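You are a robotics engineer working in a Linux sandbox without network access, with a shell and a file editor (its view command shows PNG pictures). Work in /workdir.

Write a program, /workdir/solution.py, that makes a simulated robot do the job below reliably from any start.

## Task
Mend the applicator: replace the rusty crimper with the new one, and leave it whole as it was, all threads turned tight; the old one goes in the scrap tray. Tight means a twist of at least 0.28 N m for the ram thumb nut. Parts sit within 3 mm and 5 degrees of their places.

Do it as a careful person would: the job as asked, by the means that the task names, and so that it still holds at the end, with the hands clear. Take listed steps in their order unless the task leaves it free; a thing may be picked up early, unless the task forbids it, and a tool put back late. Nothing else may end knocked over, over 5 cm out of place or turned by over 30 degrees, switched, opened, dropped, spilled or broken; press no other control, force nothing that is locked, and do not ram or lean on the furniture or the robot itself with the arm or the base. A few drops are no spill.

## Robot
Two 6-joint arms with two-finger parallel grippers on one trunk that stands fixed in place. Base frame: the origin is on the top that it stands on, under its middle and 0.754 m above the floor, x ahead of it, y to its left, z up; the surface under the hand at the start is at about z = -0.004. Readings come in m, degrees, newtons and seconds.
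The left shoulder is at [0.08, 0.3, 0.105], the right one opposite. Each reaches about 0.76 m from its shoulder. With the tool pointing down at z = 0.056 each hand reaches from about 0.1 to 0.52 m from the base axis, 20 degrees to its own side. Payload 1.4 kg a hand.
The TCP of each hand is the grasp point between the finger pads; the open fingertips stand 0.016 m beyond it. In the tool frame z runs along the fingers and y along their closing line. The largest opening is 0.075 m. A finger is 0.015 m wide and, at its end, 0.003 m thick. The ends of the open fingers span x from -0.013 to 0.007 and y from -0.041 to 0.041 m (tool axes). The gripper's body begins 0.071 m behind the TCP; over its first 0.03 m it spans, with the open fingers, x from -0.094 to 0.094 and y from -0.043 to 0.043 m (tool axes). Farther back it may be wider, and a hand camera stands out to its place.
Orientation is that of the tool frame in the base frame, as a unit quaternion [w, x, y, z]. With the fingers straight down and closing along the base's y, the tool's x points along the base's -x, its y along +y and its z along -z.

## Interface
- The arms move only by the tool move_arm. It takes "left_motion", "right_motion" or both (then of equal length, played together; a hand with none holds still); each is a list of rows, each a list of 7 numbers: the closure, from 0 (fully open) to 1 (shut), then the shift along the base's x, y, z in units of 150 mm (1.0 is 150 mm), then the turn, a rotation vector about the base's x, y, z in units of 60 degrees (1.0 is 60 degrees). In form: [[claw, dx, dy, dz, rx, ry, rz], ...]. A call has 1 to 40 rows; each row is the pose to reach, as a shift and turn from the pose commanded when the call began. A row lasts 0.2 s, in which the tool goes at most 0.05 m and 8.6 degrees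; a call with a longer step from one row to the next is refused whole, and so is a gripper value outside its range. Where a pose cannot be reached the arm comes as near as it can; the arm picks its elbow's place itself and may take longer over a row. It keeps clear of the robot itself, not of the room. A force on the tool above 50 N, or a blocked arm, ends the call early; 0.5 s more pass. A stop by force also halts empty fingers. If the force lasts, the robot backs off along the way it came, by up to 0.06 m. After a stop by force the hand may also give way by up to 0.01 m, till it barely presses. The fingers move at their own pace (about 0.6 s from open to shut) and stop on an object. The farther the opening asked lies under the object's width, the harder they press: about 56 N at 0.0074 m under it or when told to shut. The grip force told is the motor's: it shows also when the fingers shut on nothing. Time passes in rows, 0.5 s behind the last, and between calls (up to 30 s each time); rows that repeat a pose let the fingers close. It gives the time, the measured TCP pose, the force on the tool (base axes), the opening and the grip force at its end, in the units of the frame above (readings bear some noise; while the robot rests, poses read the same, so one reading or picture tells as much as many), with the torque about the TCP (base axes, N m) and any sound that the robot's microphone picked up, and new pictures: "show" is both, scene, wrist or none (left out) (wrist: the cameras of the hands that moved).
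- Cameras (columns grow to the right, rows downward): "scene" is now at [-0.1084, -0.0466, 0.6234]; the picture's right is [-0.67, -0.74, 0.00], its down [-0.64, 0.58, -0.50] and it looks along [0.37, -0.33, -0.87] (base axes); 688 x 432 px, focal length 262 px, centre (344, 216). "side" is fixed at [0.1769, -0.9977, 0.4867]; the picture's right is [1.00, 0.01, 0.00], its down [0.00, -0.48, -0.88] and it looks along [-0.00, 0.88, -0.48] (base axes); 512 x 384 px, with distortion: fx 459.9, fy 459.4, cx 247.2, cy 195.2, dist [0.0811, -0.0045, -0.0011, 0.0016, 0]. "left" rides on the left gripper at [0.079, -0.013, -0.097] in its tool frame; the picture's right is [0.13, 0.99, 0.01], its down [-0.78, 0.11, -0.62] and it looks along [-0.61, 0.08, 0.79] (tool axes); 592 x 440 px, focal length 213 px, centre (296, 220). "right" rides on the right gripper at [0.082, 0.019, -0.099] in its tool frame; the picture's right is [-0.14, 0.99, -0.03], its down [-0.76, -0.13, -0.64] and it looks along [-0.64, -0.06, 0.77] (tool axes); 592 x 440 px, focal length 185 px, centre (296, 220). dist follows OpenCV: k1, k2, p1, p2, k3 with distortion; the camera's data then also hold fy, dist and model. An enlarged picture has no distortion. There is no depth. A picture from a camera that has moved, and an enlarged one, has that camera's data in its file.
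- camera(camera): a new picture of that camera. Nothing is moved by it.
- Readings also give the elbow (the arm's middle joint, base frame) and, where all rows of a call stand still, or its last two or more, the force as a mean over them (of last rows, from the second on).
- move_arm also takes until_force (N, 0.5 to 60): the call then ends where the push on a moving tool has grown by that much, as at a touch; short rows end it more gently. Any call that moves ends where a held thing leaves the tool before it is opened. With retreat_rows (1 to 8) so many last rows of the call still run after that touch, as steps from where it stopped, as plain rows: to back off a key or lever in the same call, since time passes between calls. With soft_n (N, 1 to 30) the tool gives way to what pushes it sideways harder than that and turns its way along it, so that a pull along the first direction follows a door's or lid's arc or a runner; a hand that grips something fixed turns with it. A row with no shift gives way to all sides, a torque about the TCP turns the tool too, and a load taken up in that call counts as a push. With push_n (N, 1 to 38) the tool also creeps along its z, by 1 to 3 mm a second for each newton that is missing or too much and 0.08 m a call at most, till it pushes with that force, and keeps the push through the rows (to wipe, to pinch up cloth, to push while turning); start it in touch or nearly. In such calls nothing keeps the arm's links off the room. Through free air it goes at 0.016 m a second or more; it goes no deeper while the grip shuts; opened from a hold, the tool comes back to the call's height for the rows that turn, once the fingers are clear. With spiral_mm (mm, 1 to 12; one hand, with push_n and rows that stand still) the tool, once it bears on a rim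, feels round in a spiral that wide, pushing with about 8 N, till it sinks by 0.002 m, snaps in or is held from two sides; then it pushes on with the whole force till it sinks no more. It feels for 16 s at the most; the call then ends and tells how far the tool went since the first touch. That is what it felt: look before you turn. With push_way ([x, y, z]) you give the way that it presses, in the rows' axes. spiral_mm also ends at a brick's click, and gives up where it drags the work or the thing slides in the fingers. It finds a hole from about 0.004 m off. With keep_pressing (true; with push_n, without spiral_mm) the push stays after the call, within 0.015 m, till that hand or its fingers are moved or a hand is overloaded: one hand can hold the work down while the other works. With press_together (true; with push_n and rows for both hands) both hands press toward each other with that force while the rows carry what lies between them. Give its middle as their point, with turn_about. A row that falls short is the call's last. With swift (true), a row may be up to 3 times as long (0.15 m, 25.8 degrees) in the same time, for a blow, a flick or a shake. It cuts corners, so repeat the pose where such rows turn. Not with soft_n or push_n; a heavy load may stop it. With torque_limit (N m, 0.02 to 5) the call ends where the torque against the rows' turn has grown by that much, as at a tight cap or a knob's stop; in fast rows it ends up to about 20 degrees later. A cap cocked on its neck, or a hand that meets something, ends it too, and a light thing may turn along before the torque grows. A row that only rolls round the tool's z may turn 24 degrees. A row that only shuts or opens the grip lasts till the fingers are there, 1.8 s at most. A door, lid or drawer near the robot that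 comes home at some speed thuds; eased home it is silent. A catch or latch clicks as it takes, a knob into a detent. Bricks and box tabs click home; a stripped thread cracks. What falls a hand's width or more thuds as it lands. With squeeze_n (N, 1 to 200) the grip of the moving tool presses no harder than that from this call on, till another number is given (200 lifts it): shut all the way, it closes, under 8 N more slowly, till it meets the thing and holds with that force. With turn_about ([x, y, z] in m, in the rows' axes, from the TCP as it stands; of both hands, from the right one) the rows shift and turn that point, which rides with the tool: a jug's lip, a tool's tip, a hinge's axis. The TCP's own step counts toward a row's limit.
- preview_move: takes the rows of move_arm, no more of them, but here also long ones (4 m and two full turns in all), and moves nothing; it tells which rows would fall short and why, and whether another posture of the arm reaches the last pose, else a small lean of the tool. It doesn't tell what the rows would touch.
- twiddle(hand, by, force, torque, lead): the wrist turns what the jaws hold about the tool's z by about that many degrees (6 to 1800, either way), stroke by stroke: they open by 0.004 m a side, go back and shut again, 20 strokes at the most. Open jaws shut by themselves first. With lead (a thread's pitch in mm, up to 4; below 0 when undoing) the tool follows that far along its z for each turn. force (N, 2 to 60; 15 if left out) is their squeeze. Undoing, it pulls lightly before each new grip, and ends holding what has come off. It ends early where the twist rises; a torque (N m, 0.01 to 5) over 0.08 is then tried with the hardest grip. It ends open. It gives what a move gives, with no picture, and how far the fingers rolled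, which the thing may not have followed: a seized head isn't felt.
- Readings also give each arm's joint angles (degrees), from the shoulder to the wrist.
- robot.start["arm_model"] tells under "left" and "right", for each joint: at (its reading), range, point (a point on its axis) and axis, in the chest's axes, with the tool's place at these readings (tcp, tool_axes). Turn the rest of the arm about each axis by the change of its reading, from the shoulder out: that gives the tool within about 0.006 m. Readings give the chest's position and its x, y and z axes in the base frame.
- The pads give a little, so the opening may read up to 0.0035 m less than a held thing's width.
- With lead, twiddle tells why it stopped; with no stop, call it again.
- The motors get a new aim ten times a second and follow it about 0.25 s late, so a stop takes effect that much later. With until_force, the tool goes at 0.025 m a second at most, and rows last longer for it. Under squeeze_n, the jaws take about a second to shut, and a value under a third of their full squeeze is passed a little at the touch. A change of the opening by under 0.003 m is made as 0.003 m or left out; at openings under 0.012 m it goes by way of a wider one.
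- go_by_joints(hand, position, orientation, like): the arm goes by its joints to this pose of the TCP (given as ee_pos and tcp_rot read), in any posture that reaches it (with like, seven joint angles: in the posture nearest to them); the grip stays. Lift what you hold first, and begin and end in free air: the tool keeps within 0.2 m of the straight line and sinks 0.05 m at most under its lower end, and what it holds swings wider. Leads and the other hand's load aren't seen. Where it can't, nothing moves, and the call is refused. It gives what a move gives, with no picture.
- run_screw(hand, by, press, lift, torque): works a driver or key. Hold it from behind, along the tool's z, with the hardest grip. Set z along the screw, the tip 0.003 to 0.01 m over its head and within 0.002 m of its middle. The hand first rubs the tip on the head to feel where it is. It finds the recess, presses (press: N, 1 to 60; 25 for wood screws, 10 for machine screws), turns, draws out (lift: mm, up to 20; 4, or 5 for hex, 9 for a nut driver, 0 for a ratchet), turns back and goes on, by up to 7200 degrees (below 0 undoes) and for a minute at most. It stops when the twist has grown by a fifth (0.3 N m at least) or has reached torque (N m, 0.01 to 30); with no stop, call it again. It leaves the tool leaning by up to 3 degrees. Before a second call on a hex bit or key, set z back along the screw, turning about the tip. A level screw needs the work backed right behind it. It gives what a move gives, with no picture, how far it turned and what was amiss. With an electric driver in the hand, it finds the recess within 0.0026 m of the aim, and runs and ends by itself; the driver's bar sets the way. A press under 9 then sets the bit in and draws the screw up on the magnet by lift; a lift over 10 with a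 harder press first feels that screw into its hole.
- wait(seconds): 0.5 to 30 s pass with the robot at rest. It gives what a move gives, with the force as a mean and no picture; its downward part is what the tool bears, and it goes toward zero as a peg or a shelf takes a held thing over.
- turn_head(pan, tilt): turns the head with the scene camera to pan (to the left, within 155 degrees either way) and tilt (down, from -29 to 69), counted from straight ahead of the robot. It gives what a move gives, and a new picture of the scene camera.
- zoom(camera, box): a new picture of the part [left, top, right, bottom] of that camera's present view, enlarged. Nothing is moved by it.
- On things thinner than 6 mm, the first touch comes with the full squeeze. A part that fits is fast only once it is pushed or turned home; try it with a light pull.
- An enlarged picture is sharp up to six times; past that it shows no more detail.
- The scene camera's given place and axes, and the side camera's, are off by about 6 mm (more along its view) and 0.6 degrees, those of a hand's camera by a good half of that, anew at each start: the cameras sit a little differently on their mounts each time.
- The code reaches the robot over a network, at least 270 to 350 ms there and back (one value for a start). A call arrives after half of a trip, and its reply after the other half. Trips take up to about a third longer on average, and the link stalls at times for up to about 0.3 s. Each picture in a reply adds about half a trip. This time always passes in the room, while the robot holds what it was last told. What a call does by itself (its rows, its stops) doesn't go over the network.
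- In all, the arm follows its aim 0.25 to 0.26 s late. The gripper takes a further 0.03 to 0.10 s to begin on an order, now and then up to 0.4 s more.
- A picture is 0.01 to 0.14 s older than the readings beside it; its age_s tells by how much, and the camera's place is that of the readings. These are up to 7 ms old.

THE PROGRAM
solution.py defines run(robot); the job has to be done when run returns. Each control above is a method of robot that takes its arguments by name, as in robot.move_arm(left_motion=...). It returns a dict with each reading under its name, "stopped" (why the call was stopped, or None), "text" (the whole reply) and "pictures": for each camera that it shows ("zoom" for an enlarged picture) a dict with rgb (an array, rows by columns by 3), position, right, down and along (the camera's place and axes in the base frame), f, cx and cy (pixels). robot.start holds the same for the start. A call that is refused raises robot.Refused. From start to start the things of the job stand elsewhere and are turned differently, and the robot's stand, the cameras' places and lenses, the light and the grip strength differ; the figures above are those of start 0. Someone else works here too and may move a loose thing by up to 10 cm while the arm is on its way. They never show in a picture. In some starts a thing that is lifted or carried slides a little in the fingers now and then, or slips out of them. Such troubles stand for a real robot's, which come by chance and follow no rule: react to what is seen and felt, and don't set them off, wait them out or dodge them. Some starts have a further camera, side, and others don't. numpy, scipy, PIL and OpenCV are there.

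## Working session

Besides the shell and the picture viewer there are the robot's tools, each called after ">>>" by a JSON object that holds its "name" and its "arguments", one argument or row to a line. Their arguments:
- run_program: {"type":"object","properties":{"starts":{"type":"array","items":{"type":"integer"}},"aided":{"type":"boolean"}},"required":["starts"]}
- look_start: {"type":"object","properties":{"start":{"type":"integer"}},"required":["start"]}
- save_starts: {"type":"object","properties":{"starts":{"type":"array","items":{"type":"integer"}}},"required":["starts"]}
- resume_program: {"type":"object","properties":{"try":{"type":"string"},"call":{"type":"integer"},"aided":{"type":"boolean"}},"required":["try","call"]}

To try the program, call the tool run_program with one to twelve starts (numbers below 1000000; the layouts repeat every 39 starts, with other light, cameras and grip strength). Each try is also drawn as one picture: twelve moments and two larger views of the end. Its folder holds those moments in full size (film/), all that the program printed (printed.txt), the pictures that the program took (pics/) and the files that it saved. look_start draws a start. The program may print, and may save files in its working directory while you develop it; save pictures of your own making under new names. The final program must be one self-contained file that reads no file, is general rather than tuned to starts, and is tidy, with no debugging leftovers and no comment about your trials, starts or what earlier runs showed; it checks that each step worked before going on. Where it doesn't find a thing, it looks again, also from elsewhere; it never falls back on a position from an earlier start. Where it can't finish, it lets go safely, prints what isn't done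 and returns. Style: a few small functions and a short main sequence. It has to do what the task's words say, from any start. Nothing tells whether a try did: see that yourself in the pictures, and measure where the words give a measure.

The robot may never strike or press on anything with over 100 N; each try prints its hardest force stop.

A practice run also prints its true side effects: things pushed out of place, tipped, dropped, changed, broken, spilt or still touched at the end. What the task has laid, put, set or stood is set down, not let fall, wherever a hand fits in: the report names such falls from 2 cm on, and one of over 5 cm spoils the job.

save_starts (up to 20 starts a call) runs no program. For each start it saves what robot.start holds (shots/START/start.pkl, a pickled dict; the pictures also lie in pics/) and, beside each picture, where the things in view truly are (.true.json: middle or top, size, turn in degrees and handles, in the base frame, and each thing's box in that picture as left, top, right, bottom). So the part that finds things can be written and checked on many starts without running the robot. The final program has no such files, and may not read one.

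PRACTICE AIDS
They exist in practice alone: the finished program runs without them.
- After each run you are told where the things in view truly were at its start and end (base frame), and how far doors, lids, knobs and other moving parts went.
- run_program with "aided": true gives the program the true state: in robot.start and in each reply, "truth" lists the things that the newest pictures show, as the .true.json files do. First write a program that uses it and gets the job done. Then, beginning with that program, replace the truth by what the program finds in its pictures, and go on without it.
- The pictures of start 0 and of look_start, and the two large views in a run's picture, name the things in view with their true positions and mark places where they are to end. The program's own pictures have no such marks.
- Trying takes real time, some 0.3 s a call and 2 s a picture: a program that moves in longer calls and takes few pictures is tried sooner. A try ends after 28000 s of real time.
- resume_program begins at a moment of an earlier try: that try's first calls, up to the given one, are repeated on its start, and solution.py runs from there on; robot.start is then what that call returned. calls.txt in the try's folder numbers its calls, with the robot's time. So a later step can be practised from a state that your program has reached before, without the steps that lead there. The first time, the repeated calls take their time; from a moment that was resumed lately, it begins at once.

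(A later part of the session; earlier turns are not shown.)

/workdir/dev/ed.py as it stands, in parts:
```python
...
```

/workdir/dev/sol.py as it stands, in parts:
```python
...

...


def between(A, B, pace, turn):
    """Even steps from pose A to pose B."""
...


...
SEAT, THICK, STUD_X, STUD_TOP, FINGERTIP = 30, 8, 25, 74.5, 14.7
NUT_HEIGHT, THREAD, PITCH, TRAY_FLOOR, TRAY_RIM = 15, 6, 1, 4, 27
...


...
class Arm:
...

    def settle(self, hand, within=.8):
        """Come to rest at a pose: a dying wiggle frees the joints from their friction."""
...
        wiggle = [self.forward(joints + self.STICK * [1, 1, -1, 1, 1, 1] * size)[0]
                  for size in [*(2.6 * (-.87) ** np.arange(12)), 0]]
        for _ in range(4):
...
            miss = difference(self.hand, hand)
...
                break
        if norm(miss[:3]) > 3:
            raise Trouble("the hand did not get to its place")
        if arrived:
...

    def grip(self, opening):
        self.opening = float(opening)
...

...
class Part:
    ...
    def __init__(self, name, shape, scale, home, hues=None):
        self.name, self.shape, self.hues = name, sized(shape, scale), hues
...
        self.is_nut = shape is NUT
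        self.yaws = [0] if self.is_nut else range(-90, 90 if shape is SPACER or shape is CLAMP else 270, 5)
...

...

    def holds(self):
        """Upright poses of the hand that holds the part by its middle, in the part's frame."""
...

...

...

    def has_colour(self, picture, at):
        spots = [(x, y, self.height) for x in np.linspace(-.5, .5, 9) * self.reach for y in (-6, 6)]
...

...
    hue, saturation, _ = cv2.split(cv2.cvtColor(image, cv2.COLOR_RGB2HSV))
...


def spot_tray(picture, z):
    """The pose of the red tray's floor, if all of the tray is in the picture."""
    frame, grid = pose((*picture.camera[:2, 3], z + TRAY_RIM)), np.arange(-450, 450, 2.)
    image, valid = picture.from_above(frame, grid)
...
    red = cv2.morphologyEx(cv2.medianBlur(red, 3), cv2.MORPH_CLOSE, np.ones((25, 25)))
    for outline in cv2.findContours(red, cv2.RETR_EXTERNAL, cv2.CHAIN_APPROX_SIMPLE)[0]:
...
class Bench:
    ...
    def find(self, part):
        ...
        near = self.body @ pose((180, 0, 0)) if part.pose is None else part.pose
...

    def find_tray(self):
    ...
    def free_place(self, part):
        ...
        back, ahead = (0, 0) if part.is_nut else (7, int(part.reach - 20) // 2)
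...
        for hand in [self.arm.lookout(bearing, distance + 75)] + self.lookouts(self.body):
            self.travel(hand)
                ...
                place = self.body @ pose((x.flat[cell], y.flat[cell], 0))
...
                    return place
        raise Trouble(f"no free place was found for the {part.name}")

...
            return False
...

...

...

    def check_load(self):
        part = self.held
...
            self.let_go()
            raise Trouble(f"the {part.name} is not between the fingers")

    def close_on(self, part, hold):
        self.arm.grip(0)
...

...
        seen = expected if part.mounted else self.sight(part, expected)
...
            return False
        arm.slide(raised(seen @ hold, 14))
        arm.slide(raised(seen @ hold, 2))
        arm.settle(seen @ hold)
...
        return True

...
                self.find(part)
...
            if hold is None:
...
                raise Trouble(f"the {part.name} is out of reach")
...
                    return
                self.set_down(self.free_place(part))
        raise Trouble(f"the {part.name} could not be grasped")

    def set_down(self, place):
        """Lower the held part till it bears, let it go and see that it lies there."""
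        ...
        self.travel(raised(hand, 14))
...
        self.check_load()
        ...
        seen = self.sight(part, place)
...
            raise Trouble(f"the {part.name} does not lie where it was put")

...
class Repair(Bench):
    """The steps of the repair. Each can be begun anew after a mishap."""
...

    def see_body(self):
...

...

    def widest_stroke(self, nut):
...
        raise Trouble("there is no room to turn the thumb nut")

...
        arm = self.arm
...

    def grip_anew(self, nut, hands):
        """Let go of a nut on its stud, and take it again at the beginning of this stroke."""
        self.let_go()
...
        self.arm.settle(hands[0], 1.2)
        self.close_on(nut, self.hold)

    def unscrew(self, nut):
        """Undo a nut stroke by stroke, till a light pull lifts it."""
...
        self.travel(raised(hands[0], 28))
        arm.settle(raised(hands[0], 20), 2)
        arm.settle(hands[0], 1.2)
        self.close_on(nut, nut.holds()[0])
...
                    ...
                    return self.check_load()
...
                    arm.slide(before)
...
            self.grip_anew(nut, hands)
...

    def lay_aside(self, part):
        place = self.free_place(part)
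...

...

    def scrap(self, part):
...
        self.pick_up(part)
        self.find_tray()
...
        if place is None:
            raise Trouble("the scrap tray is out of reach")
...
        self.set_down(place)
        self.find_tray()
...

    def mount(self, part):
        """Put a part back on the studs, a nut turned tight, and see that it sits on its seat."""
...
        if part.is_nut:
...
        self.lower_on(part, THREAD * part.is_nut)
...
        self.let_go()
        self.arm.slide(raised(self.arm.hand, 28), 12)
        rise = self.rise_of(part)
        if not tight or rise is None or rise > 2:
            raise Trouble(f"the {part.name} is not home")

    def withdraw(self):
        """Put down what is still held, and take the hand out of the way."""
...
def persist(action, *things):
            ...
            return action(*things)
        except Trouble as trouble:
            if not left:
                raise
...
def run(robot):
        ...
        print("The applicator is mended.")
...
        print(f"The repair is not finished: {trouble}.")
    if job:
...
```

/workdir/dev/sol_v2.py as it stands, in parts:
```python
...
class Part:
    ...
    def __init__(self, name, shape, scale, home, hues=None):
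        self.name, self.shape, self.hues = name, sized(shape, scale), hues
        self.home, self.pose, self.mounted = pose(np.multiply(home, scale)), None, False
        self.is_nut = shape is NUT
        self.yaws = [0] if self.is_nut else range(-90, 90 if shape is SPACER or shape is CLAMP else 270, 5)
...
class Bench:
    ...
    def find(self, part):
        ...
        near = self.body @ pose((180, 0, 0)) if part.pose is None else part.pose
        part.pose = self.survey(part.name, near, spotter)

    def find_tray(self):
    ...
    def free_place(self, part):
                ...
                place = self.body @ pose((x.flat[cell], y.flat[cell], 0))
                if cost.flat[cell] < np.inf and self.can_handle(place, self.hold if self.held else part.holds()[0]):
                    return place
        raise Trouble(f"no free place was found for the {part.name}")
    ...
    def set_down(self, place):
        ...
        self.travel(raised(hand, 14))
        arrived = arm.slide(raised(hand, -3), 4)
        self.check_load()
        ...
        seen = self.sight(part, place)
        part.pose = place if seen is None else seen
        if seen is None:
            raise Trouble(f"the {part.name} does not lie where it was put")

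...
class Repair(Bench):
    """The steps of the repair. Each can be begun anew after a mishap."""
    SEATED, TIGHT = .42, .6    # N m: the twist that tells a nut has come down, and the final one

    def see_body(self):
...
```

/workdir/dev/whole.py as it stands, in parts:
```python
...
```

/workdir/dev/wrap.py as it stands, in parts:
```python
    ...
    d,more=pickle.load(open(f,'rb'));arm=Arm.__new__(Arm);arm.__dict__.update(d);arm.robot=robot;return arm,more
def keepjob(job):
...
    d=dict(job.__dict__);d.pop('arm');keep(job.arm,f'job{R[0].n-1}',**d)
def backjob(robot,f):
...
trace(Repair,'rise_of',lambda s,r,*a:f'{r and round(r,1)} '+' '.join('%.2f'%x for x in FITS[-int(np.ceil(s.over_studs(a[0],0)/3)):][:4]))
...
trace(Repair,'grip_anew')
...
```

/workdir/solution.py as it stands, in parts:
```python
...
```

View /workdir/dev/m.png

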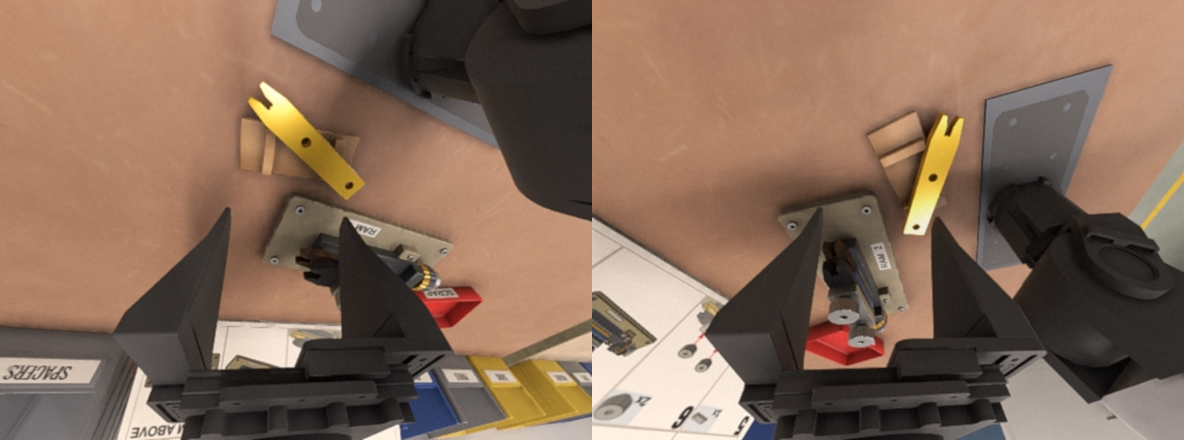

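```bash
cd /workdir/dev && python - <<'E'
from ed import Ed
e=Ed()
e.span("    def settle(self, hand","    def grip(self",'''    def settle(self, hand, within=.8):
        """Come to rest at a pose: a dying wiggle frees the joints from their friction."""
        joints, trim = self.solve(hand)[0], np.eye(4)
        wiggle = [self.forward(joints + self.STICK * [1, 1, -1, 1, 1, 1] * size)[0]
                  for size in [*(2.6 * (-.87) ** np.arange(12)), 0]]
        for _ in range(4):
            aims = [aim @ trim for aim in wiggle]
            arrived = self.follow(between(self.aim, aims[-1], 10, 6) + aims, 45)
            miss = difference(self.hand, hand)
            trim = trim @ step(as_step(inv(self.told) @ wiggle[-1]) * (1 if norm(miss) > 1.5 else .4))
            if not arrived or norm(self.read("force")) > 15 or norm(miss * [1, 1, .8, .4, .4, .4]) < within:
                break
        if norm(miss[:3]) > 3:
            raise Trouble("the hand did not get to its place")
        if arrived:
            self.aim = self.aim @ inv(trim)

''')
# parts
e.rep('''        self.home, self.pose, self.mounted = pose(np.multiply(home, scale)), None, False
''','''        self.home, self.pose = pose(np.multiply(home, scale)), None
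        self.mounted = self.lost = False
        self.free_turns = 0    # how far a nut is known to run before it meets its seat
''')
e.span("    def holds(self):","    def has_colour",'''    def holds(self):
        """Upright poses of the hand that holds the part by its middle, in the part's frame."""
        if self.is_nut:
            return [pointing_down((0, 0, 6 + FINGERTIP), yaw) @ pose((3, 0, 0)) for yaw in (180, 0, 270, 225, 315)]
        return [pointing_down((0, 0, 1.5 + FINGERTIP), yaw) for yaw in (180, 0)]

    def awkward_holds(self, bearing):
        """Holds off the middle, askew, or leaning along the bearing from the arm; the plainest first."""
        across = inv(self.pose)[:3, :3] @ level((0, 0, 0), bearing)[:3, 1]
        ways = product([0] if self.is_nut else (0, 25, -22, 45), (0, 8, -15, 15, -30), (0, 20, -20, 45, -45))
        return [pose((x, 0, abs(lean) / 20), across * lean) @ level((0, 0, 0), skew) @ hold
                for x, lean, skew in sorted(ways, key=lambda way: np.abs(way) @ [.4, 2, .7])
                if abs(skew) / 2 - 33 < x < self.reach - 8 - abs(skew) / 2 for hold in self.holds()]

    def opening(self, hold):
        """How wide the fingers open to go round the part."""
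        return self.width + 14 + (0 if self.is_nut else 35 * abs(hold[0, 1]))

''')
e.span("def spot_tray(picture, z):","    red = cv2.morph",'''def is_red(image):
    hue, saturation, _ = cv2.split(cv2.cvtColor(image, cv2.COLOR_RGB2HSV))
    return (abs(hue - 180) > 165) & (saturation > .52)


def spot_tray(picture, z):
    """The pose of the red tray's floor, if all of the tray is in the picture."""
    frame, grid = pose((*picture.camera[:2, 3], z + TRAY_RIM)), np.arange(-450, 450, 2.)
    image, valid = picture.from_above(frame, grid)
    red = (valid & is_red(image)).astype("u1")
''')
e.rep('''        part.pose = self.survey(part.name, near, spotter)
''','''        part.pose, part.lost = self.survey(part.name, near, spotter), False
''')
e.rep('''                if cost.flat[cell] < np.inf and self.can_handle(place, self.hold if self.held else part.holds()[0]):
''','''                if cost.flat[cell] < np.inf and self.can_handle(part, place, hold):
''')
e.rep('''        for hand in [self.arm.lookout(bearing, distance + 75)]''','''        hold = self.hold if self.held else part.holds()[0]
        for hand in [self.arm.lookout(bearing, distance + 75)]''')
e.span("    def can_handle(self","    def close_on",'''    def can_handle(self, part, at, hold):
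        """Whether the hand gets to a part there, with some room, and keeps clear of the applicator."""
        hand = at @ hold
        solids = self.fixed(BODY) + self.fixed(STUDS) + [s for p in self.parts if p.mounted for s in p.solids()]
        tops = np.vstack([lines(solid[1::2], gap=4)[:, :3] for solid in solids])
        fingers = [moved(raised(hand, 5), s) for s in finger_shape(part.opening(hold)).solids]
        if hidden(tops, hand[:3, 3] - [0, 0, 1e4], fingers, 6).any():
            return False
        inward = pose((self.arm.foot - hand[:3, 3]) * [5, 5, 0] / self.arm.polar(hand)[1])
        return self.arm.reaches([raised(hand, 45), raised(hand, -3), inward @ hand])

    def choose_hold(self, part, holds):
        return next((hold for hold in holds if self.can_handle(part, part.pose, hold)), None)

    def holding(self):
        return -3.5 < self.arm.gap - self.held.width < 2.5

    def check_load(self):
        part = self.held
        if part and not self.holding():
            if not part.mounted:
                part.pose, part.lost = self.arm.hand @ inv(self.hold), True
            self.let_go()
            raise Trouble(f"the {part.name} is not between the fingers")

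''')
e.span("    def take(self","    def set_down",'''    def take(self, part, hold):
        """Grasp a part, if it is still where it was seen; tells whether it was."""
        arm, expected = self.arm, part.pose
        arm.opening = part.opening(hold)
        self.travel(raised(expected @ hold, 30))
        seen = expected if part.mounted else self.sight(part, expected)
        part.pose, part.lost = (expected, True) if seen is None else (seen, False)
        if part.lost or norm(difference(seen, expected)) > 12:
            return False
        arm.slide(raised(seen @ hold, 14))
        arm.slide(raised(seen @ hold, 2))
        arm.settle(seen @ hold)
        hold = inv(seen) @ arm.hand
        if not part.is_nut:    # the pads turn a plate square to themselves
            hold[:3, :3] = level((0, 0, 0), 90 - (heading(hold) + 90) % 180)[:3, :3] @ hold[:3, :3]
        self.close_on(part, hold)
        return True

    def fetch(self, part, goal):
        """Get hold of a part so that it can be brought to the goal; if need be, lay it elsewhere first."""
        holds = [hold for hold in part.holds() if goal is None or self.can_handle(part, goal, hold)]
        for _ in range(5):
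            if part.lost:
                self.find(part)
            plain = hold = self.choose_hold(part, holds)
            if plain is None and not part.mounted:
                hold = self.choose_hold(part, part.awkward_holds(self.arm.polar(part.pose)[0]))
            if hold is None:
                part.lost = not part.mounted
                raise Trouble(f"the {part.name} is out of reach")
            if self.take(part, hold):
                if hold is plain:
                    return
                self.set_down(self.free_place(part))
        raise Trouble(f"the {part.name} could not be grasped")

''')
e.rep('''        part.pose = place if seen is None else seen
        if seen is None:
''','''        part.pose, part.lost = (place, True) if seen is None else (seen, False)
        if part.lost:
''')
e.rep("arrived = arm.slide(raised(hand, -3), 4)","arrived = arm.slide(raised(hand, -2), 4)")
e.rep('''    SEATED, TIGHT = .42, .6    # N m: the twist that tells a nut has come down, and the final one
''','''    # Twists in N m as the wrist reads them, with its own friction: a nut that has come down,
    # one that is tight, and one that is tight with a good margin.
    SEATED, TIGHT, FIRM = .24, .42, .55
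''')
e.span("    def stroke(self","    def lay_aside",'''    def stroke(self, nut, rise, rolls):
        """Poses of the hand round a nut on its stud, at these angles of the wrist."""
        seat = raised(self.body @ nut.home, np.clip(rise, 0, THREAD))
        return [level(seat[:3, 3], self.arm.polar(seat)[0] + roll) @ nut.holds()[0] for roll in rolls]

    def widest_stroke(self, nut):
        """The angles, anticlockwise, through which the wrist has room to turn a nut."""
        for span in range(224, 31, -32):
            for first in range(-112, 113 - span, 16):
                rolls = np.arange(first, first + span + 1, NOTCH)
                if self.arm.reaches([raised(hand, -3) for hand in self.stroke(nut, 0, rolls[::4])]):
                    return rolls
        raise Trouble("there is no room to turn the thumb nut")

    def turn(self, hands, pace=8.5, **options):
        """Turn the hand through these poses; gives the number of the one that it got to."""
        arm = self.arm
        ways = hands[::-max(1, int(pace / NOTCH))][::-1]
        arm.follow([arm.aim_for(hand) for hand in ways], turn=pace, swift=pace > 8.5, **options)
        return nearest(hands, arm.hand)

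    def grip_anew(self, nut, hands):
        """Let go of a nut on its stud, and take it again at the beginning of this stroke."""
        self.let_go()
        self.turn(hands[nearest(hands, self.arm.hand)::-1], 25)
        self.arm.settle(hands[0], 1.2)
        self.close_on(nut, self.hold)

    def unscrew(self, nut):
        """Undo a nut stroke by stroke, till a light pull lifts it."""
        arm, rolls, turns = self.arm, self.widest_stroke(nut), 0
        hands = self.stroke(nut, 0, rolls)
        arm.opening = nut.opening(hands[0])
        self.travel(raised(hands[0], 28))
        arm.settle(raised(hands[0], 20), 2)
        arm.settle(hands[0], 1.2)
        self.close_on(nut, nut.holds()[0])
        while turns < THREAD / PITCH + 4:
            nut.free_turns = turns
            turns += max(self.turn(hands), 4) * NOTCH / 360
            if turns > 2.5 and self.holding():
                before = arm.hand
                self.hold = inv(raised(self.body @ nut.home, THREAD)) @ before
                arm.slide(raised(before, 11))
                if arm.hand[2, 3] > before[2, 3] + 7 and self.holding():
                    arm.slide(raised(before, 25))
                    nut.mounted = False
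                    return self.check_load()
                self.let_go()
                self.held = nut
            hands = self.stroke(nut, turns * PITCH, rolls)
            self.grip_anew(nut, hands)
        self.let_go()
        raise Trouble("the thumb nut does not come off")

    def is_tight(self, twists):
        """Whether these readings show a firm twist, or one that is tight where the pads slip before that."""
        strained = sum(twist > self.SEATED for twist in twists)
        return sum(twist > np.interp(strained, [12, 30], [self.FIRM, self.TIGHT]) for twist in twists) >= 2

    def feel_round(self, hands, twists):
        """Turn step by step and note the twist, till it is tight or the grip shifts; gives how far it got."""
        at, last = 0, len(hands) - 1
        while at < last and not self.is_tight(twists):
            strained = max(twists[-6:], default=0) > self.SEATED
            at = min(last, at + (1 if strained else 4))
            self.turn([hands[at]], 2.5 if strained else 8.5)
            twists.append(self.arm.read("ft_torque")[2])
            if not self.holding() or apart(self.arm.hand, hands[at]) > 4:
                break
        return at

    def screw_down(self, nut, rolls):
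        """Run the held nut down its stud; tells whether it got tight."""
        hands = [self.body @ nut.home @ level((0, 0, THREAD - 3), roll - rolls[len(rolls) // 2]) @ self.hold
                 for roll in rolls[len(rolls) // 2:]]
        turns, twists = 0, []
        while turns < THREAD / PITCH + 4:
            free = turns + len(hands) * NOTCH / 360 < nut.free_turns
            at = self.turn(hands, torque_limit=self.FIRM) if free else 0
            turns += (at + self.feel_round(hands[at:], twists)) * NOTCH / 360
            if self.is_tight(twists):
                return True
            hands = self.stroke(nut, THREAD - turns * PITCH, rolls)
            self.grip_anew(nut, hands)
        return False

    def pick_up(self, part, goal=None):
        """Get a part into the hand and clear of the applicator."""
        if self.held is part:
            return
        if part.mounted and part.is_nut:
            return self.unscrew(part)
        self.fetch(part, goal)
        if part.mounted:
            self.lift_off(part)

''')
e.rep('''                self.let_go()
                self.held = nut
            hands = self.stroke(nut, turns''','''                if self.holding():
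                    arm.slide(before)
            hands = self.stroke(nut, turns''')
e.span("    def scrap(self","    def withdraw",'''    def tray_below(self):
        """Whether the tray is still where it was seen."""
        picture = self.arm.look()
        spots = moved(self.tray, lines(oblong(-60, 60, -32, 32), 0, gap=4)[:, :3])
        spots = spots[picture.shows(spots)]
        return len(spots) < 10 or is_red(picture.colours(picture.pixels(spots)[None])).mean() > .75

    def scrap(self, part):
        """Lay a part into the scrap tray, and see that it lies inside."""
        self.pick_up(part)
        self.find_tray()
        middle = pose((17 * self.scale, 0, 0))
        places = [self.tray @ level((0, 0, 0), yaw + half) @ inv(middle) for yaw in (0, 20, -20) for half in (0, 180)]
        place = next((p for p in places if self.can_handle(part, p, self.hold)), None)
        if place is None:
            raise Trouble("the scrap tray is out of reach")
        self.travel(raised(place @ self.hold, 50))
        if not self.tray_below():
            raise Trouble("the scrap tray is not where it was")
        self.set_down(place)
        self.find_tray()
        if np.any(abs(inv(self.tray) @ part.pose @ middle)[:2, 3] > 28):
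            raise Trouble(f"the {part.name} does not lie in the tray")

    def mount(self, part):
        """Put a part back on the studs, a nut turned tight, and see that it sits on its seat."""
        seat = self.body @ part.home
        self.pick_up(part, None if part.is_nut else seat)
        if part.is_nut:
            rolls = self.widest_stroke(part)[::-1]
            midway = inv(seat) @ self.stroke(part, 0, rolls)[len(rolls) // 2]
            self.hold = level((0, 0, 0), heading(midway) - heading(self.hold)) @ self.hold
        self.lower_on(part, THREAD * part.is_nut)
        tight = not part.is_nut or self.screw_down(part, rolls)
        self.let_go()
        self.arm.slide(raised(self.arm.hand, 28), 12)
        rise = self.rise_of(part)
        if not tight or rise is None or rise > 2:
            raise Trouble(f"the {part.name} is not home")

''')
e.rep('''def between(A, B''','''def nearest(poses, T):
    return int(np.argmin([norm(difference(other, T)) for other in poses]))


def between(A, B''')
e.rep('''NUT_HEIGHT, THREAD, PITCH, TRAY_FLOOR, TRAY_RIM = 15, 6, 1, 4, 27
''','''NUT_HEIGHT, THREAD, PITCH, TRAY_FLOOR, TRAY_RIM = 15, 6, 1, 4, 27
NOTCH = 4    # the smallest step by which a nut is turned
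''')
e.rep('''    except Trouble as trouble:
        print(f"The repair is not''','''    except (Trouble, robot.Refused) as trouble:
        print(f"The repair is not''')
e.save()
w=Ed('/workdir/dev/wrap.py')
w.span("trace(Repair,'turn'","trace(Repair,'grip_anew')","""trace(Repair,'turn',lambda s,r,h,*a:f'{r}/{len(h)-1} {state(s.arm,h[-1])}' if not TAG[0].startswith(('grip_anew','feel')) and r<len(h)-2 else None)
trace(Repair,'feel_round',lambda s,r,h,tw:r and f'{r}/{len(h)-1} {state(s.arm,h[r])} '+' '.join('%d'%(100*t) for t in tw[-16:]))
trace(Repair,'widest_stroke',lambda s,r,*a:f'{r[0]}..{r[-1]} free {a[0].free_turns:.2f}')
trace(Repair,'tray_below',lambda s,r:str(r))
trace(Bench,'choose_hold',lambda s,r,*a:'None' if r is None else holdtxt(r))
""")
w.rep("for n in('find','take','set_down')","for n in('find','fetch','set_down')")
w.rep("def keepjob(job):\n","""def keepjob(job):
    if R[0].n<2: return
""")
w.save()
E
grep -n "lower_on" -A3 sol.py | sed -n 1,8p; cp whole.py ../solution.py
```

```text
877:    def lower_on(self, part, depth):
878-        """Lead the held part onto the studs, down to so far above its seat."""
879-        arm, top = self.arm, self.over_studs(part, 0)
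880-        self.travel(raised(self.body @ part.home @ self.hold, top + 10))
--
1037:        self.lower_on(part, THREAD * part.is_nut)
1038-        tight = not part.is_nut or self.screw_down(part, rolls)
1039-        self.let_go()
```

>>> {"name": "run_program", "arguments": {
  "starts": [17,38,9,27,29,23,37,34],
  "aided": true
}}

```text
start 17: the program ran to its end; ended at 1247 s after 582 calls; force stops 0; side effects: none; picture: runs/021_start17/film.png
truly, at the start (base frame, m): crimper middle [0.153, 0.237, 0.015], turned -113.0 degrees; blue spacer middle [0.25, 0.332, 0.041], turned -92.0 degrees; outer punch middle [0.25, 0.317, 0.05], turned -92.0 degrees; clamp plate middle [0.25, 0.332, 0.058], turned -92.0 degrees; ram thumb nut middle [0.251, 0.358, 0.072], turned -147.0 degrees; ram thumb nut middle [0.249, 0.306, 0.071], turned 1.0 degrees; rusty crimper middle [0.249, 0.314, 0.033], turned -92.0 degrees; scrap tray top [0.34, 0.529, 0.001], turned -75.0 degrees; leaflet middle [0.526, 0.327, 0.122], turned -86.0 degrees; anvils bin middle [0.612, -0.311, 0.062], turned -91.0 degrees; scrap tray middle [0.34, 0.529, 0.01], turned -75.0 degrees; crimper rest middle [0.164, 0.232, 0.004], turned -80.0 degrees; dowels bin middle [0.618, -0.149, 0.062], turned -92.0 degrees; spacers bin middle [0.624, 0.013, 0.062], turned -93.0 degrees; guides bin middle [0.646, 0.624, 0.062], turned -93.0 degrees
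truly, at the end (base frame, m): crimper middle [0.249, 0.314, 0.033], turned -92.0 degrees; blue spacer middle [0.251, 0.332, 0.041], turned -92.0 degrees; outer punch middle [0.25, 0.318, 0.05], turned -92.0 degrees; clamp plate middle [0.25, 0.332, 0.058], turned -92.0 degrees; ram thumb nut middle [0.251, 0.358, 0.07], turned -43.0 degrees; ram thumb nut middle [0.249, 0.306, 0.07], turned -168.0 degrees; rusty crimper middle [0.33, 0.531, 0.005], turned 105.0 degrees; scrap tray top [0.34, 0.529, 0.001], turned -75.0 degrees; scrap tray middle [0.34, 0.529, 0.01], turned -75.0 degrees; anvils bin middle [0.612, -0.311, 0.062], turned -91.0 degrees; crimper rest middle [0.165, 0.235, 0.004], turned -81.0 degrees; dowels bin middle [0.618, -0.149, 0.062], turned -92.0 degrees; leaflet middle [0.526, 0.327, 0.122], turned -86.0 degrees; spacers bin middle [0.624, 0.013, 0.062], turned -93.0 degrees
The applicator is mended.
real 846

start 38: the program ran to its end; ended at 685 s after 310 calls; force stops 0; side effects: none; picture: runs/021_start38/film.png
truly, at the start (base frame, m): crimper middle [0.13, 0.173, 0.014], turned -89.0 degrees; blue spacer middle [0.247, 0.341, 0.038], turned -92.0 degrees; outer punch middle [0.246, 0.327, 0.046], turned -92.0 degrees; clamp plate middle [0.247, 0.341, 0.054], turned -92.0 degrees; ram thumb nut middle [0.247, 0.366, 0.066], turned -119.0 degrees; ram thumb nut middle [0.246, 0.316, 0.067], turned 113.0 degrees; rusty crimper middle [0.246, 0.324, 0.03], turned -92.0 degrees; scrap tray top [0.292, 0.621, 0.0], turned -106.0 degrees; leaflet middle [0.516, 0.332, 0.129], turned -93.0 degrees; anvils bin middle [0.609, -0.302, 0.054], turned -91.0 degrees; dowels bin middle [0.615, -0.14, 0.054],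 turned -92.0 degrees; crimper rest middle [0.118, 0.178, 0.003], turned -90.0 degrees; scrap tray middle [0.292, 0.621, 0.011], turned -106.0 degrees; spacers bin middle [0.62, 0.022, 0.054], turned -93.0 degrees; guides bin middle [0.642, 0.633, 0.054], turned -93.0 degrees
truly, at the end (base frame, m): crimper middle [0.213, 0.16, 0.0], turned -94.0 degrees; blue spacer middle [0.288, 0.168, 0.0], turned -92.0 degrees; outer punch middle [0.345, 0.146, 0.0], turned -92.0 degrees; clamp plate middle [0.334, 0.259, 0.0], turned -92.0 degrees; ram thumb nut middle [0.339, 0.404, 0.003], turned 136.0 degrees; ram thumb nut middle [0.34, 0.336, 0.003], turned 162.0 degrees; rusty crimper middle [0.294, 0.617, 0.004], turned 73.0 degrees; scrap tray top [0.292, 0.621, 0.0], turned -106.0 degrees; anvils bin middle [0.609, -0.302, 0.054], turned -91.0 degrees; scrap tray middle [0.292, 0.621, 0.011], turned -106.0 degrees; dowels bin middle [0.615, -0.14, 0.054], turned -92.0 degrees; crimper rest middle [0.119, 0.179, 0.003], turned -89.0 degrees; leaflet middle [0.516, 0.332, 0.129], turned -93.0 degrees; spacers bin middle [0.62, 0.022, 0.054], turned -93.0 degrees
Trying again: something is in the way of the rusty crimper.
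Trying again: the hand did not get to its place.
Trying again: the hand did not get to its place.
Trying again: the hand did not get to its place.
Trying again: the hand did not get to its place.
The repair is not finished: the hand did not get to its place.
real 406

start 9: the program ran to its end; ended at 1355 s after 590 calls; force stops 0; side effects: none; picture: runs/021_start9/film.png
truly, at the start (base frame, m): crimper middle [0.144, 0.194, 0.009], turned 91.0 degrees; blue spacer middle [0.235, 0.342, 0.033], turned -89.0 degrees; outer punch middle [0.235, 0.328, 0.041], turned -89.0 degrees; clamp plate middle [0.235, 0.342, 0.049], turned -89.0 degrees; ram thumb nut middle [0.235, 0.366, 0.06], turned 6.0 degrees; ram thumb nut middle [0.236, 0.317, 0.06], turned 51.0 degrees; rusty crimper middle [0.235, 0.325, 0.026], turned -89.0 degrees; scrap tray top [0.163, 0.658, -0.003], turned -142.0 degrees; leaflet middle [0.504, 0.348, 0.132], turned -89.0 degrees; anvils bin middle [0.635, -0.28, 0.057], turned -88.0 degrees; crimper rest middle [0.149, 0.19, -0.001], turned -89.0 degrees; dowels bin middle [0.631, -0.118, 0.057], turned -88.0 degrees; spacers bin middle [0.627, 0.044, 0.057], turned -89.0 degrees; guides bin middle [0.613, 0.656, 0.057], turned -89.0 degrees; scrap tray middle [0.163, 0.658, 0.008], turned -142.0 degrees
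truly, at the end (base frame, m): crimper middle [0.235, 0.325, 0.026], turned -88.0 degrees; blue spacer middle [0.236, 0.342, 0.033], turned -89.0 degrees; outer punch middle [0.235, 0.329, 0.041], turned -89.0 degrees; clamp plate middle [0.235, 0.342, 0.049], turned -88.0 degrees; ram thumb nut middle [0.235, 0.366, 0.06], turned -95.0 degrees; ram thumb nut middle [0.236, 0.317, 0.06], turned -49.0 degrees; rusty crimper middle [0.16, 0.655, 0.001], turned 40.0 degrees; scrap tray top [0.163, 0.658, -0.003], turned -142.0 degrees; scrap tray middle [0.163, 0.658, 0.008], turned -142.0 degrees; anvils bin middle [0.635, -0.28, 0.057], turned -88.0 degrees; dowels bin middle [0.631, -0.118, 0.057], turned -88.0 degrees; crimper rest middle [0.149, 0.19, -0.001], turned -89.0 degrees; leaflet middle [0.504, 0.348, 0.132], turned -89.0 degrees; spacers bin middle [0.627, 0.044, 0.057], turned -89.0 degrees
Trying again: something is in the way of the outer punch.
The applicator is mended.
real 842

start 27: the program ran to its end; ended at 1249 s after 562 calls; force stops 0; side effects: none; picture: runs/021_start27/film.png
truly, at the start (base frame, m): crimper middle [0.109, 0.14, 0.013], turned -104.0 degrees; blue spacer middle [0.249, 0.317, 0.036], turned -96.0 degrees; outer punch middle [0.248, 0.304, 0.044], turned -96.0 degrees; clamp plate middle [0.249, 0.317, 0.051], turned -96.0 degrees; ram thumb nut middle [0.252, 0.341, 0.063], turned -131.0 degrees; ram thumb nut middle [0.247, 0.294, 0.062], turned -96.0 degrees; rusty crimper middle [0.248, 0.301, 0.028], turned -96.0 degrees; scrap tray top [0.163, 0.457, 0.0], turned -129.0 degrees; leaflet middle [0.516, 0.288, 0.127], turned -96.0 degrees; anvils bin middle [0.564, -0.351, 0.058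], turned -95.0 degrees; dowels bin middle [0.581, -0.19, 0.058], turned -96.0 degrees; scrap tray middle [0.163, 0.457, 0.011], turned -129.0 degrees; crimper rest middle [0.115, 0.135, 0.002], turned -75.0 degrees; spacers bin middle [0.599, -0.029, 0.058], turned -97.0 degrees; guides bin middle [0.665, 0.579, 0.058], turned -97.0 degrees
truly, at the end (base frame, m): crimper middle [0.247, 0.302, 0.028], turned -97.0 degrees; blue spacer middle [0.249, 0.318, 0.036], turned -96.0 degrees; outer punch middle [0.248, 0.305, 0.044], turned -96.0 degrees; clamp plate middle [0.249, 0.318, 0.051], turned -96.0 degrees; ram thumb nut middle [0.252, 0.341, 0.062], turned -132.0 degrees; ram thumb nut middle [0.247, 0.294, 0.062], turned -12.0 degrees; rusty crimper middle [0.164, 0.455, 0.004], turned 52.0 degrees; scrap tray top [0.162, 0.458, 0.0], turned -129.0 degrees; scrap tray middle [0.162, 0.458, 0.011], turned -129.0 degrees; anvils bin middle [0.564, -0.351, 0.058], turned -95.0 degrees; dowels bin middle [0.581, -0.19, 0.058], turned -96.0 degrees; spacers bin middle [0.599, -0.029, 0.058], turned -97.0 degrees; crimper rest middle [0.115, 0.135, 0.002], turned -75.0 degrees; leaflet middle [0.516, 0.288, 0.127], turned -96.0 degrees
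Trying again: the new crimper is not between the fingers.
The applicator is mended.
real 839

start 29: the program ran to its end; ended at 1450 s after 658 calls; force stops 0; side effects: none; picture: runs/021_start29/film.png
truly, at the start (base frame, m): crimper middle [0.05, 0.136, 0.009], turned -71.0 degrees; blue spacer middle [0.216, 0.221, 0.037], turned -89.0 degrees; outer punch middle [0.216, 0.206, 0.045], turned -89.0 degrees; clamp plate middle [0.216, 0.221, 0.054], turned -89.0 degrees; ram thumb nut middle [0.215, 0.248, 0.069], turned 0.0 degrees; ram thumb nut middle [0.216, 0.194, 0.068], turned 165.0 degrees; rusty crimper middle [0.216, 0.203, 0.028], turned -89.0 degrees; scrap tray top [0.11, 0.484, -0.004], turned -141.0 degrees; leaflet middle [0.488, 0.233, 0.122], turned -86.0 degrees; dowels bin middle [0.612, -0.236, 0.051], turned -88.0 degrees; anvils bin middle [0.616, -0.398, 0.051], turned -88.0 degrees; scrap tray middle [0.11, 0.484, 0.006], turned -141.0 degrees; spacers bin middle [0.608, -0.075, 0.051], turned -89.0 degrees; crimper rest middle [0.049, 0.14, -0.002], turned -71.0 degrees; guides bin middle [0.593, 0.537, 0.051], turned -89.0 degrees
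truly, at the end (base frame, m): crimper middle [0.216, 0.203, 0.028], turned -89.0 degrees; blue spacer middle [0.215, 0.222, 0.037], turned -89.0 degrees; outer punch middle [0.217, 0.207, 0.045], turned -88.0 degrees; clamp plate middle [0.215, 0.221, 0.054], turned -89.0 degrees; ram thumb nut middle [0.215, 0.248, 0.066], turned -173.0 degrees; ram thumb nut middle [0.216, 0.194, 0.066], turned -143.0 degrees; rusty crimper middle [0.11, 0.48, 0.0], turned 40.0 degrees; scrap tray top [0.11, 0.484, -0.004], turned -141.0 degrees; dowels bin middle [0.612, -0.236, 0.051], turned -88.0 degrees; scrap tray middle [0.11, 0.484, 0.006], turned -141.0 degrees; leaflet middle [0.488, 0.233, 0.122], turned -86.0 degrees; anvils bin middle [0.616, -0.398, 0.051], turned -88.0 degrees; spacers bin middle [0.608, -0.075, 0.051], turned -89.0 degrees; crimper rest middle [0.049, 0.14, -0.002], turned -71.0 degrees; guides bin middle [0.593, 0.537, 0.051], turned -89.0 degrees
The applicator is mended.
real 991

start 23: the program ran to its end; ended at 1519 s after 666 calls; force stops 0; side effects: none; picture: runs/021_start23/film.png
truly, at the start (base frame, m): crimper middle [0.24, -0.37, 0.016], turned -60.0 degrees; blue spacer middle [0.176, -0.213, 0.041], turned -87.0 degrees; outer punch middle [0.177, -0.227, 0.049], turned -87.0 degrees; clamp plate middle [0.176, -0.213, 0.057], turned -87.0 degrees; ram thumb nut middle [0.175, -0.188, 0.07], turned 3.0 degrees; ram thumb nut middle [0.177, -0.238, 0.069], turned -87.0 degrees; rusty crimper middle [0.177, -0.23, 0.033], turned -87.0 degrees; scrap tray top [0.128, 0.093, 0.004], turned -108.0 degrees; crimper rest middle [0.238, -0.367, 0.006], turned -60.0 degrees; pawls bin middle [0.54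, 0.272, 0.06], turned -88.0 degrees; leaflet middle [0.45, -0.196, 0.125], turned -81.0 degrees; shims bin middle [0.532, 0.433, 0.06], turned -87.0 degrees; guides bin middle [0.547, 0.11, 0.06], turned -88.0 degrees; scrap tray middle [0.128, 0.093, 0.014], turned -108.0 degrees; spacers bin middle [0.574, -0.502, 0.06], turned -88.0 degrees
truly, at the end (base frame, m): crimper middle [0.176, -0.231, 0.033], turned -87.0 degrees; blue spacer middle [0.176, -0.213, 0.041], turned -87.0 degrees; outer punch middle [0.177, -0.226, 0.049], turned -87.0 degrees; clamp plate middle [0.176, -0.213, 0.057], turned -88.0 degrees; ram thumb nut middle [0.175, -0.188, 0.069], turned -80.0 degrees; ram thumb nut middle [0.177, -0.238, 0.069], turned -83.0 degrees; rusty crimper middle [0.125, 0.091, 0.008], turned 73.0 degrees; scrap tray top [0.128, 0.093, 0.004], turned -108.0 degrees; scrap tray middle [0.128, 0.093, 0.014], turned -108.0 degrees; pawls bin middle [0.54, 0.272, 0.06], turned -88.0 degrees; crimper rest middle [0.238, -0.367, 0.006], turned -60.0 degrees; shims bin middle [0.532, 0.433, 0.06], turned -87.0 degrees; leaflet middle [0.45, -0.196, 0.125], turned -81.0 degrees; guides bin middle [0.547, 0.11, 0.06], turned -88.0 degrees
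Trying again: the new crimper could not be grasped.
The applicator is mended.
real 1045

start 37: the program ran to its end; ended at 1401 s after 590 calls; force stops 0; side effects: none; picture: runs/021_start37/film.png
truly, at the start (base frame, m): crimper middle [0.146, -0.471, 0.015], turned -81.0 degrees; blue spacer middle [0.245, -0.328, 0.044], turned -92.0 degrees; outer punch middle [0.244, -0.343, 0.052], turned -92.0 degrees; clamp plate middle [0.245, -0.328, 0.061], turned -92.0 degrees; ram thumb nut middle [0.246, -0.301, 0.074], turned 63.0 degrees; ram thumb nut middle [0.244, -0.355, 0.075], turned 176.0 degrees; rusty crimper middle [0.244, -0.346, 0.035], turned -92.0 degrees; scrap tray top [0.124, -0.033, 0.003], turned -86.0 degrees; leaflet middle [0.425, -0.329, 0.122], turned -92.0 degrees; crimper rest middle [0.16, -0.473, 0.005], turned -72.0 degrees; shims bin middle [0.651, 0.29, 0.062], turned -92.0 degrees; pawls bin middle [0.646, 0.128, 0.062], turned -93.0 degrees; scrap tray middle [0.124, -0.033, 0.014], turned -86.0 degrees; washers bin middle [0.661, 0.599, 0.062], turned -91.0 degrees; guides bin middle [0.64, -0.034, 0.062], turned -92.0 degrees
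truly, at the end (base frame, m): crimper middle [0.244, -0.346, 0.035], turned -92.0 degrees; blue spacer middle [0.245, -0.328, 0.044], turned -92.0 degrees; outer punch middle [0.245, -0.343, 0.052], turned -92.0 degrees; clamp plate middle [0.245, -0.328, 0.061], turned -92.0 degrees; ram thumb nut middle [0.246, -0.301, 0.073], turned 5.0 degrees; ram thumb nut middle [0.244, -0.355, 0.073], turned 172.0 degrees; rusty crimper middle [0.122, -0.034, 0.007], turned 94.0 degrees; scrap tray top [0.126, -0.033, 0.003], turned -86.0 degrees; scrap tray middle [0.126, -0.033, 0.014], turned -86.0 degrees; leaflet middle [0.426, -0.328, 0.122], turned -92.0 degrees; shims bin middle [0.651, 0.29, 0.062], turned -92.0 degrees; pawls bin middle [0.646, 0.128, 0.062], turned -93.0 degrees; crimper rest middle [0.159, -0.473, 0.005], turned -71.0 degrees; washers bin middle [0.661, 0.599, 0.062], turned -91.0 degrees; guides bin middle [0.64, -0.034, 0.062], turned -92.0 degrees
The applicator is mended.
real 899

start 34: the program ran to its end; ended at 1401 s after 651 calls; force stops 0; side effects: none; picture: runs/021_start34/film.png
truly, at the start (base frame, m): crimper middle [0.212, 0.073, 0.007], turned -99.0 degrees; blue spacer middle [0.245, 0.334, 0.03], turned -92.0 degrees; outer punch middle [0.245, 0.321, 0.037], turned -92.0 degrees; clamp plate middle [0.245, 0.334, 0.045], turned -92.0 degrees; ram thumb nut middle [0.246, 0.358, 0.057], turned -164.0 degrees; ram thumb nut middle [0.244, 0.31, 0.056], turned -92.0 degrees; rusty crimper middle [0.244, 0.318, 0.022], turned -92.0 degrees; scrap tray top [0.174, 0.554, -0.006], turned -125.0 degrees; leaflet middle [0.447, 0.329, 0.119], turned -92.0 degrees; anvils bin middle [0.61, -0.308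, 0.048], turned -91.0 degrees; crimper rest middle [0.21, 0.087, -0.003], turned -91.0 degrees; dowels bin middle [0.615, -0.147, 0.048], turned -91.0 degrees; scrap tray middle [0.174, 0.554, 0.004], turned -125.0 degrees; spacers bin middle [0.62, 0.015, 0.048], turned -92.0 degrees
truly, at the end (base frame, m): crimper middle [0.244, 0.318, 0.022], turned -92.0 degrees; blue spacer middle [0.245, 0.334, 0.03], turned -92.0 degrees; outer punch middle [0.244, 0.321, 0.037], turned -92.0 degrees; clamp plate middle [0.245, 0.334, 0.045], turned -92.0 degrees; ram thumb nut middle [0.246, 0.358, 0.056], turned -90.0 degrees; ram thumb nut middle [0.244, 0.31, 0.056], turned -75.0 degrees; rusty crimper middle [0.176, 0.549, -0.002], turned 55.0 degrees; scrap tray top [0.174, 0.554, -0.006], turned -125.0 degrees; scrap tray middle [0.174, 0.554, 0.004], turned -125.0 degrees; anvils bin middle [0.61, -0.308, 0.048], turned -91.0 degrees; dowels bin middle [0.615, -0.147, 0.048], turned -91.0 degrees; leaflet middle [0.447, 0.329, 0.119], turned -92.0 degrees; spacers bin middle [0.62, 0.015, 0.048], turned -92.0 degrees; crimper rest middle [0.21, 0.087, -0.003], turned -91.0 degrees
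Trying again: the thumb nut is not between the fingers.
Trying again: the thumb nut does not lie where it was put.
The applicator is mended.
real 951
```

```bash
cd /workdir && cat > dev/tr.sh <<'E'
#!/bin/bash
# tr.sh RUN [before] : show context of troubles
awk -v B=${2:-8} '{a[NR]=$0} /!!/ && !(p) {for(i=NR-B;i<=NR;i++) if(i>last) print substr(a[i],1,170); last=NR; print "--"} {p=/!!/}' /workdir/runs/$1/trace.txt
E
chmod +x dev/tr.sh; for s in 38 9 27; do echo == $s; dev/tr.sh 021_start$s 7 | head -42; done
```

```text
== 38
 205   > lift_off rusty crimper t 485.9 real 301
 206     slide  [ 0.8  0.6 -2.1 -0.1  0.3 -0. ] F[-1.3 -1.7 -2. ] Tz0.0 gap19.2
 206   > find_tray  t 489.1 real 303
 208   find_tray  [-279.    36.4    4.     0.     0.   166. ]
 211   tray_below  True
 211   > set_down  t 500.1 real 311
 213     slide  [ 0.  -1.8  8.6 -0.1  0.2 -0.3] F[1.  1.4 7.4] Tz0.01 gap19.2
 213     !! set_down  something is in the way of the rusty crimper
--
 251     free_place new crimper [166. -28.   0.   0.   0.  -0.]
 251     > set_down  t 563.1 real 349
 253       slide  [-1.2 -0.5  2.3 -0.2  0.3  0.3] F[ 0.4 -2.2  9. ] Tz0.02 gap19.5
 255       slide  [-1.1 -0.6 -4.1 -0.3  0.4  0.3] F[ 0.3 -0.2 -1.2] Tz-0.04 gap34.6
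 256       spot new crimper r40 0.97 [164.3 -27.4   1.1   0.   -0.1  -1.7]
 257     choose_hold new crimper [ 0.   0.  16.2] yaw 180.0 tilt 0.0
 259     spot new crimper r40 1.00 [164.1 -27.2   1.3   0.    0.1  -1.6]
 265     !! settle  the hand did not get to its place
--
 265     !! fetch new crimper the hand did not get to its place
 265   !! mount new crimper the hand did not get to its place
 265 > mount new crimper t 595.3 real 365
 265   > fetch new crimper t 595.3 real 365
 268     choose_hold new crimper [ 0.   0.  16.2] yaw 180.0 tilt 0.0
 270     spot new crimper r40 1.00 [164.2 -27.2   1.1   0.    0.   -1.6]
 276     !! settle  the hand did not get to its place
--
 276     !! fetch new crimper the hand did not get to its place
 276   !! mount new crimper the hand did not get to its place
 276 > mount new crimper t 615.8 real 374
 276   > fetch new crimper t 615.8 real 374
 279     choose_hold new crimper [ 0.   0.  16.2] yaw 180.0 tilt 0.0
 281     spot new crimper r40 1.00 [164.4 -27.4   1.1   0.    0.   -1.6]
 287     !! settle  the hand did not get to its place
--
 287     !! fetch new crimper the hand did not get to its place
 287   !! mount new crimper the hand did not get to its place
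 287 > mount new crimper t 636.4 real 384
 287   > fetch new crimper t 636.4 real 384
 290     choose_hold new crimper [ 0.   0.  16.2] yaw 180.0 tilt 0.0
 292     spot new crimper r40 1.00 [165.2 -27.8   1.3   0.    0.   -1.8]
 298     !! settle  the hand did not get to its place
--
== 9
 187     choose_hold outer punch [ 0.   0.  16.2] yaw 180.0 tilt 0.0
 193     settle  [ 0.3  0.5  0.6 -0.1 -0.1 -0.1] F[-0.9 -0.4 -0.1] Tz0.0 gap37.6
 194     close_on outer punch gap -0.9 [-0.4  0.3 16.8] yaw -180.0 tilt 0.1
 194   > lift_off outer punch t 506.2 real 308
 195     slide  [-1.1  0.4 -0.2 -0.   0.2  0.2] F[-0.5  0.  -3.2] Tz0.03 gap22.7
 195   > set_down  t 509.0 real 310
 197     slide  [ 1.2 -0.1  8.8 -0.1 -0.5  0.3] F[ 0.5  1.7 10.6] Tz-0.09 gap22.6
 197     !! set_down  something is in the way of the outer punch
--
== 27
 249       spot new crimper r40 0.97 [192.5 117.4   1.8   0.   -0.    0. ]
 250     choose_hold new crimper [ 0.   0.  16.2] yaw 180.0 tilt 0.0
 252     spot new crimper r40 0.91 [191.3 118.3   1.5   0.    0.    0.2]
 255     settle  [-0.2  0.1  0.7  0.  -0.  -0.3] F[-0.2 -1.3  0.4] Tz0.03 gap32.8
 256     close_on new crimper gap -0.8 [-0.1 -0.2 16.9] yaw -180.0 tilt 0.1
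 256   > lower_on new crimper t 608.4 real 389
 257     follow  stopped in row 5 (left hand): the held thing left the tool; the commanded pose is now the measured one
 258     !! lower_on new crimper the new crimper is not between the fingers
--
```

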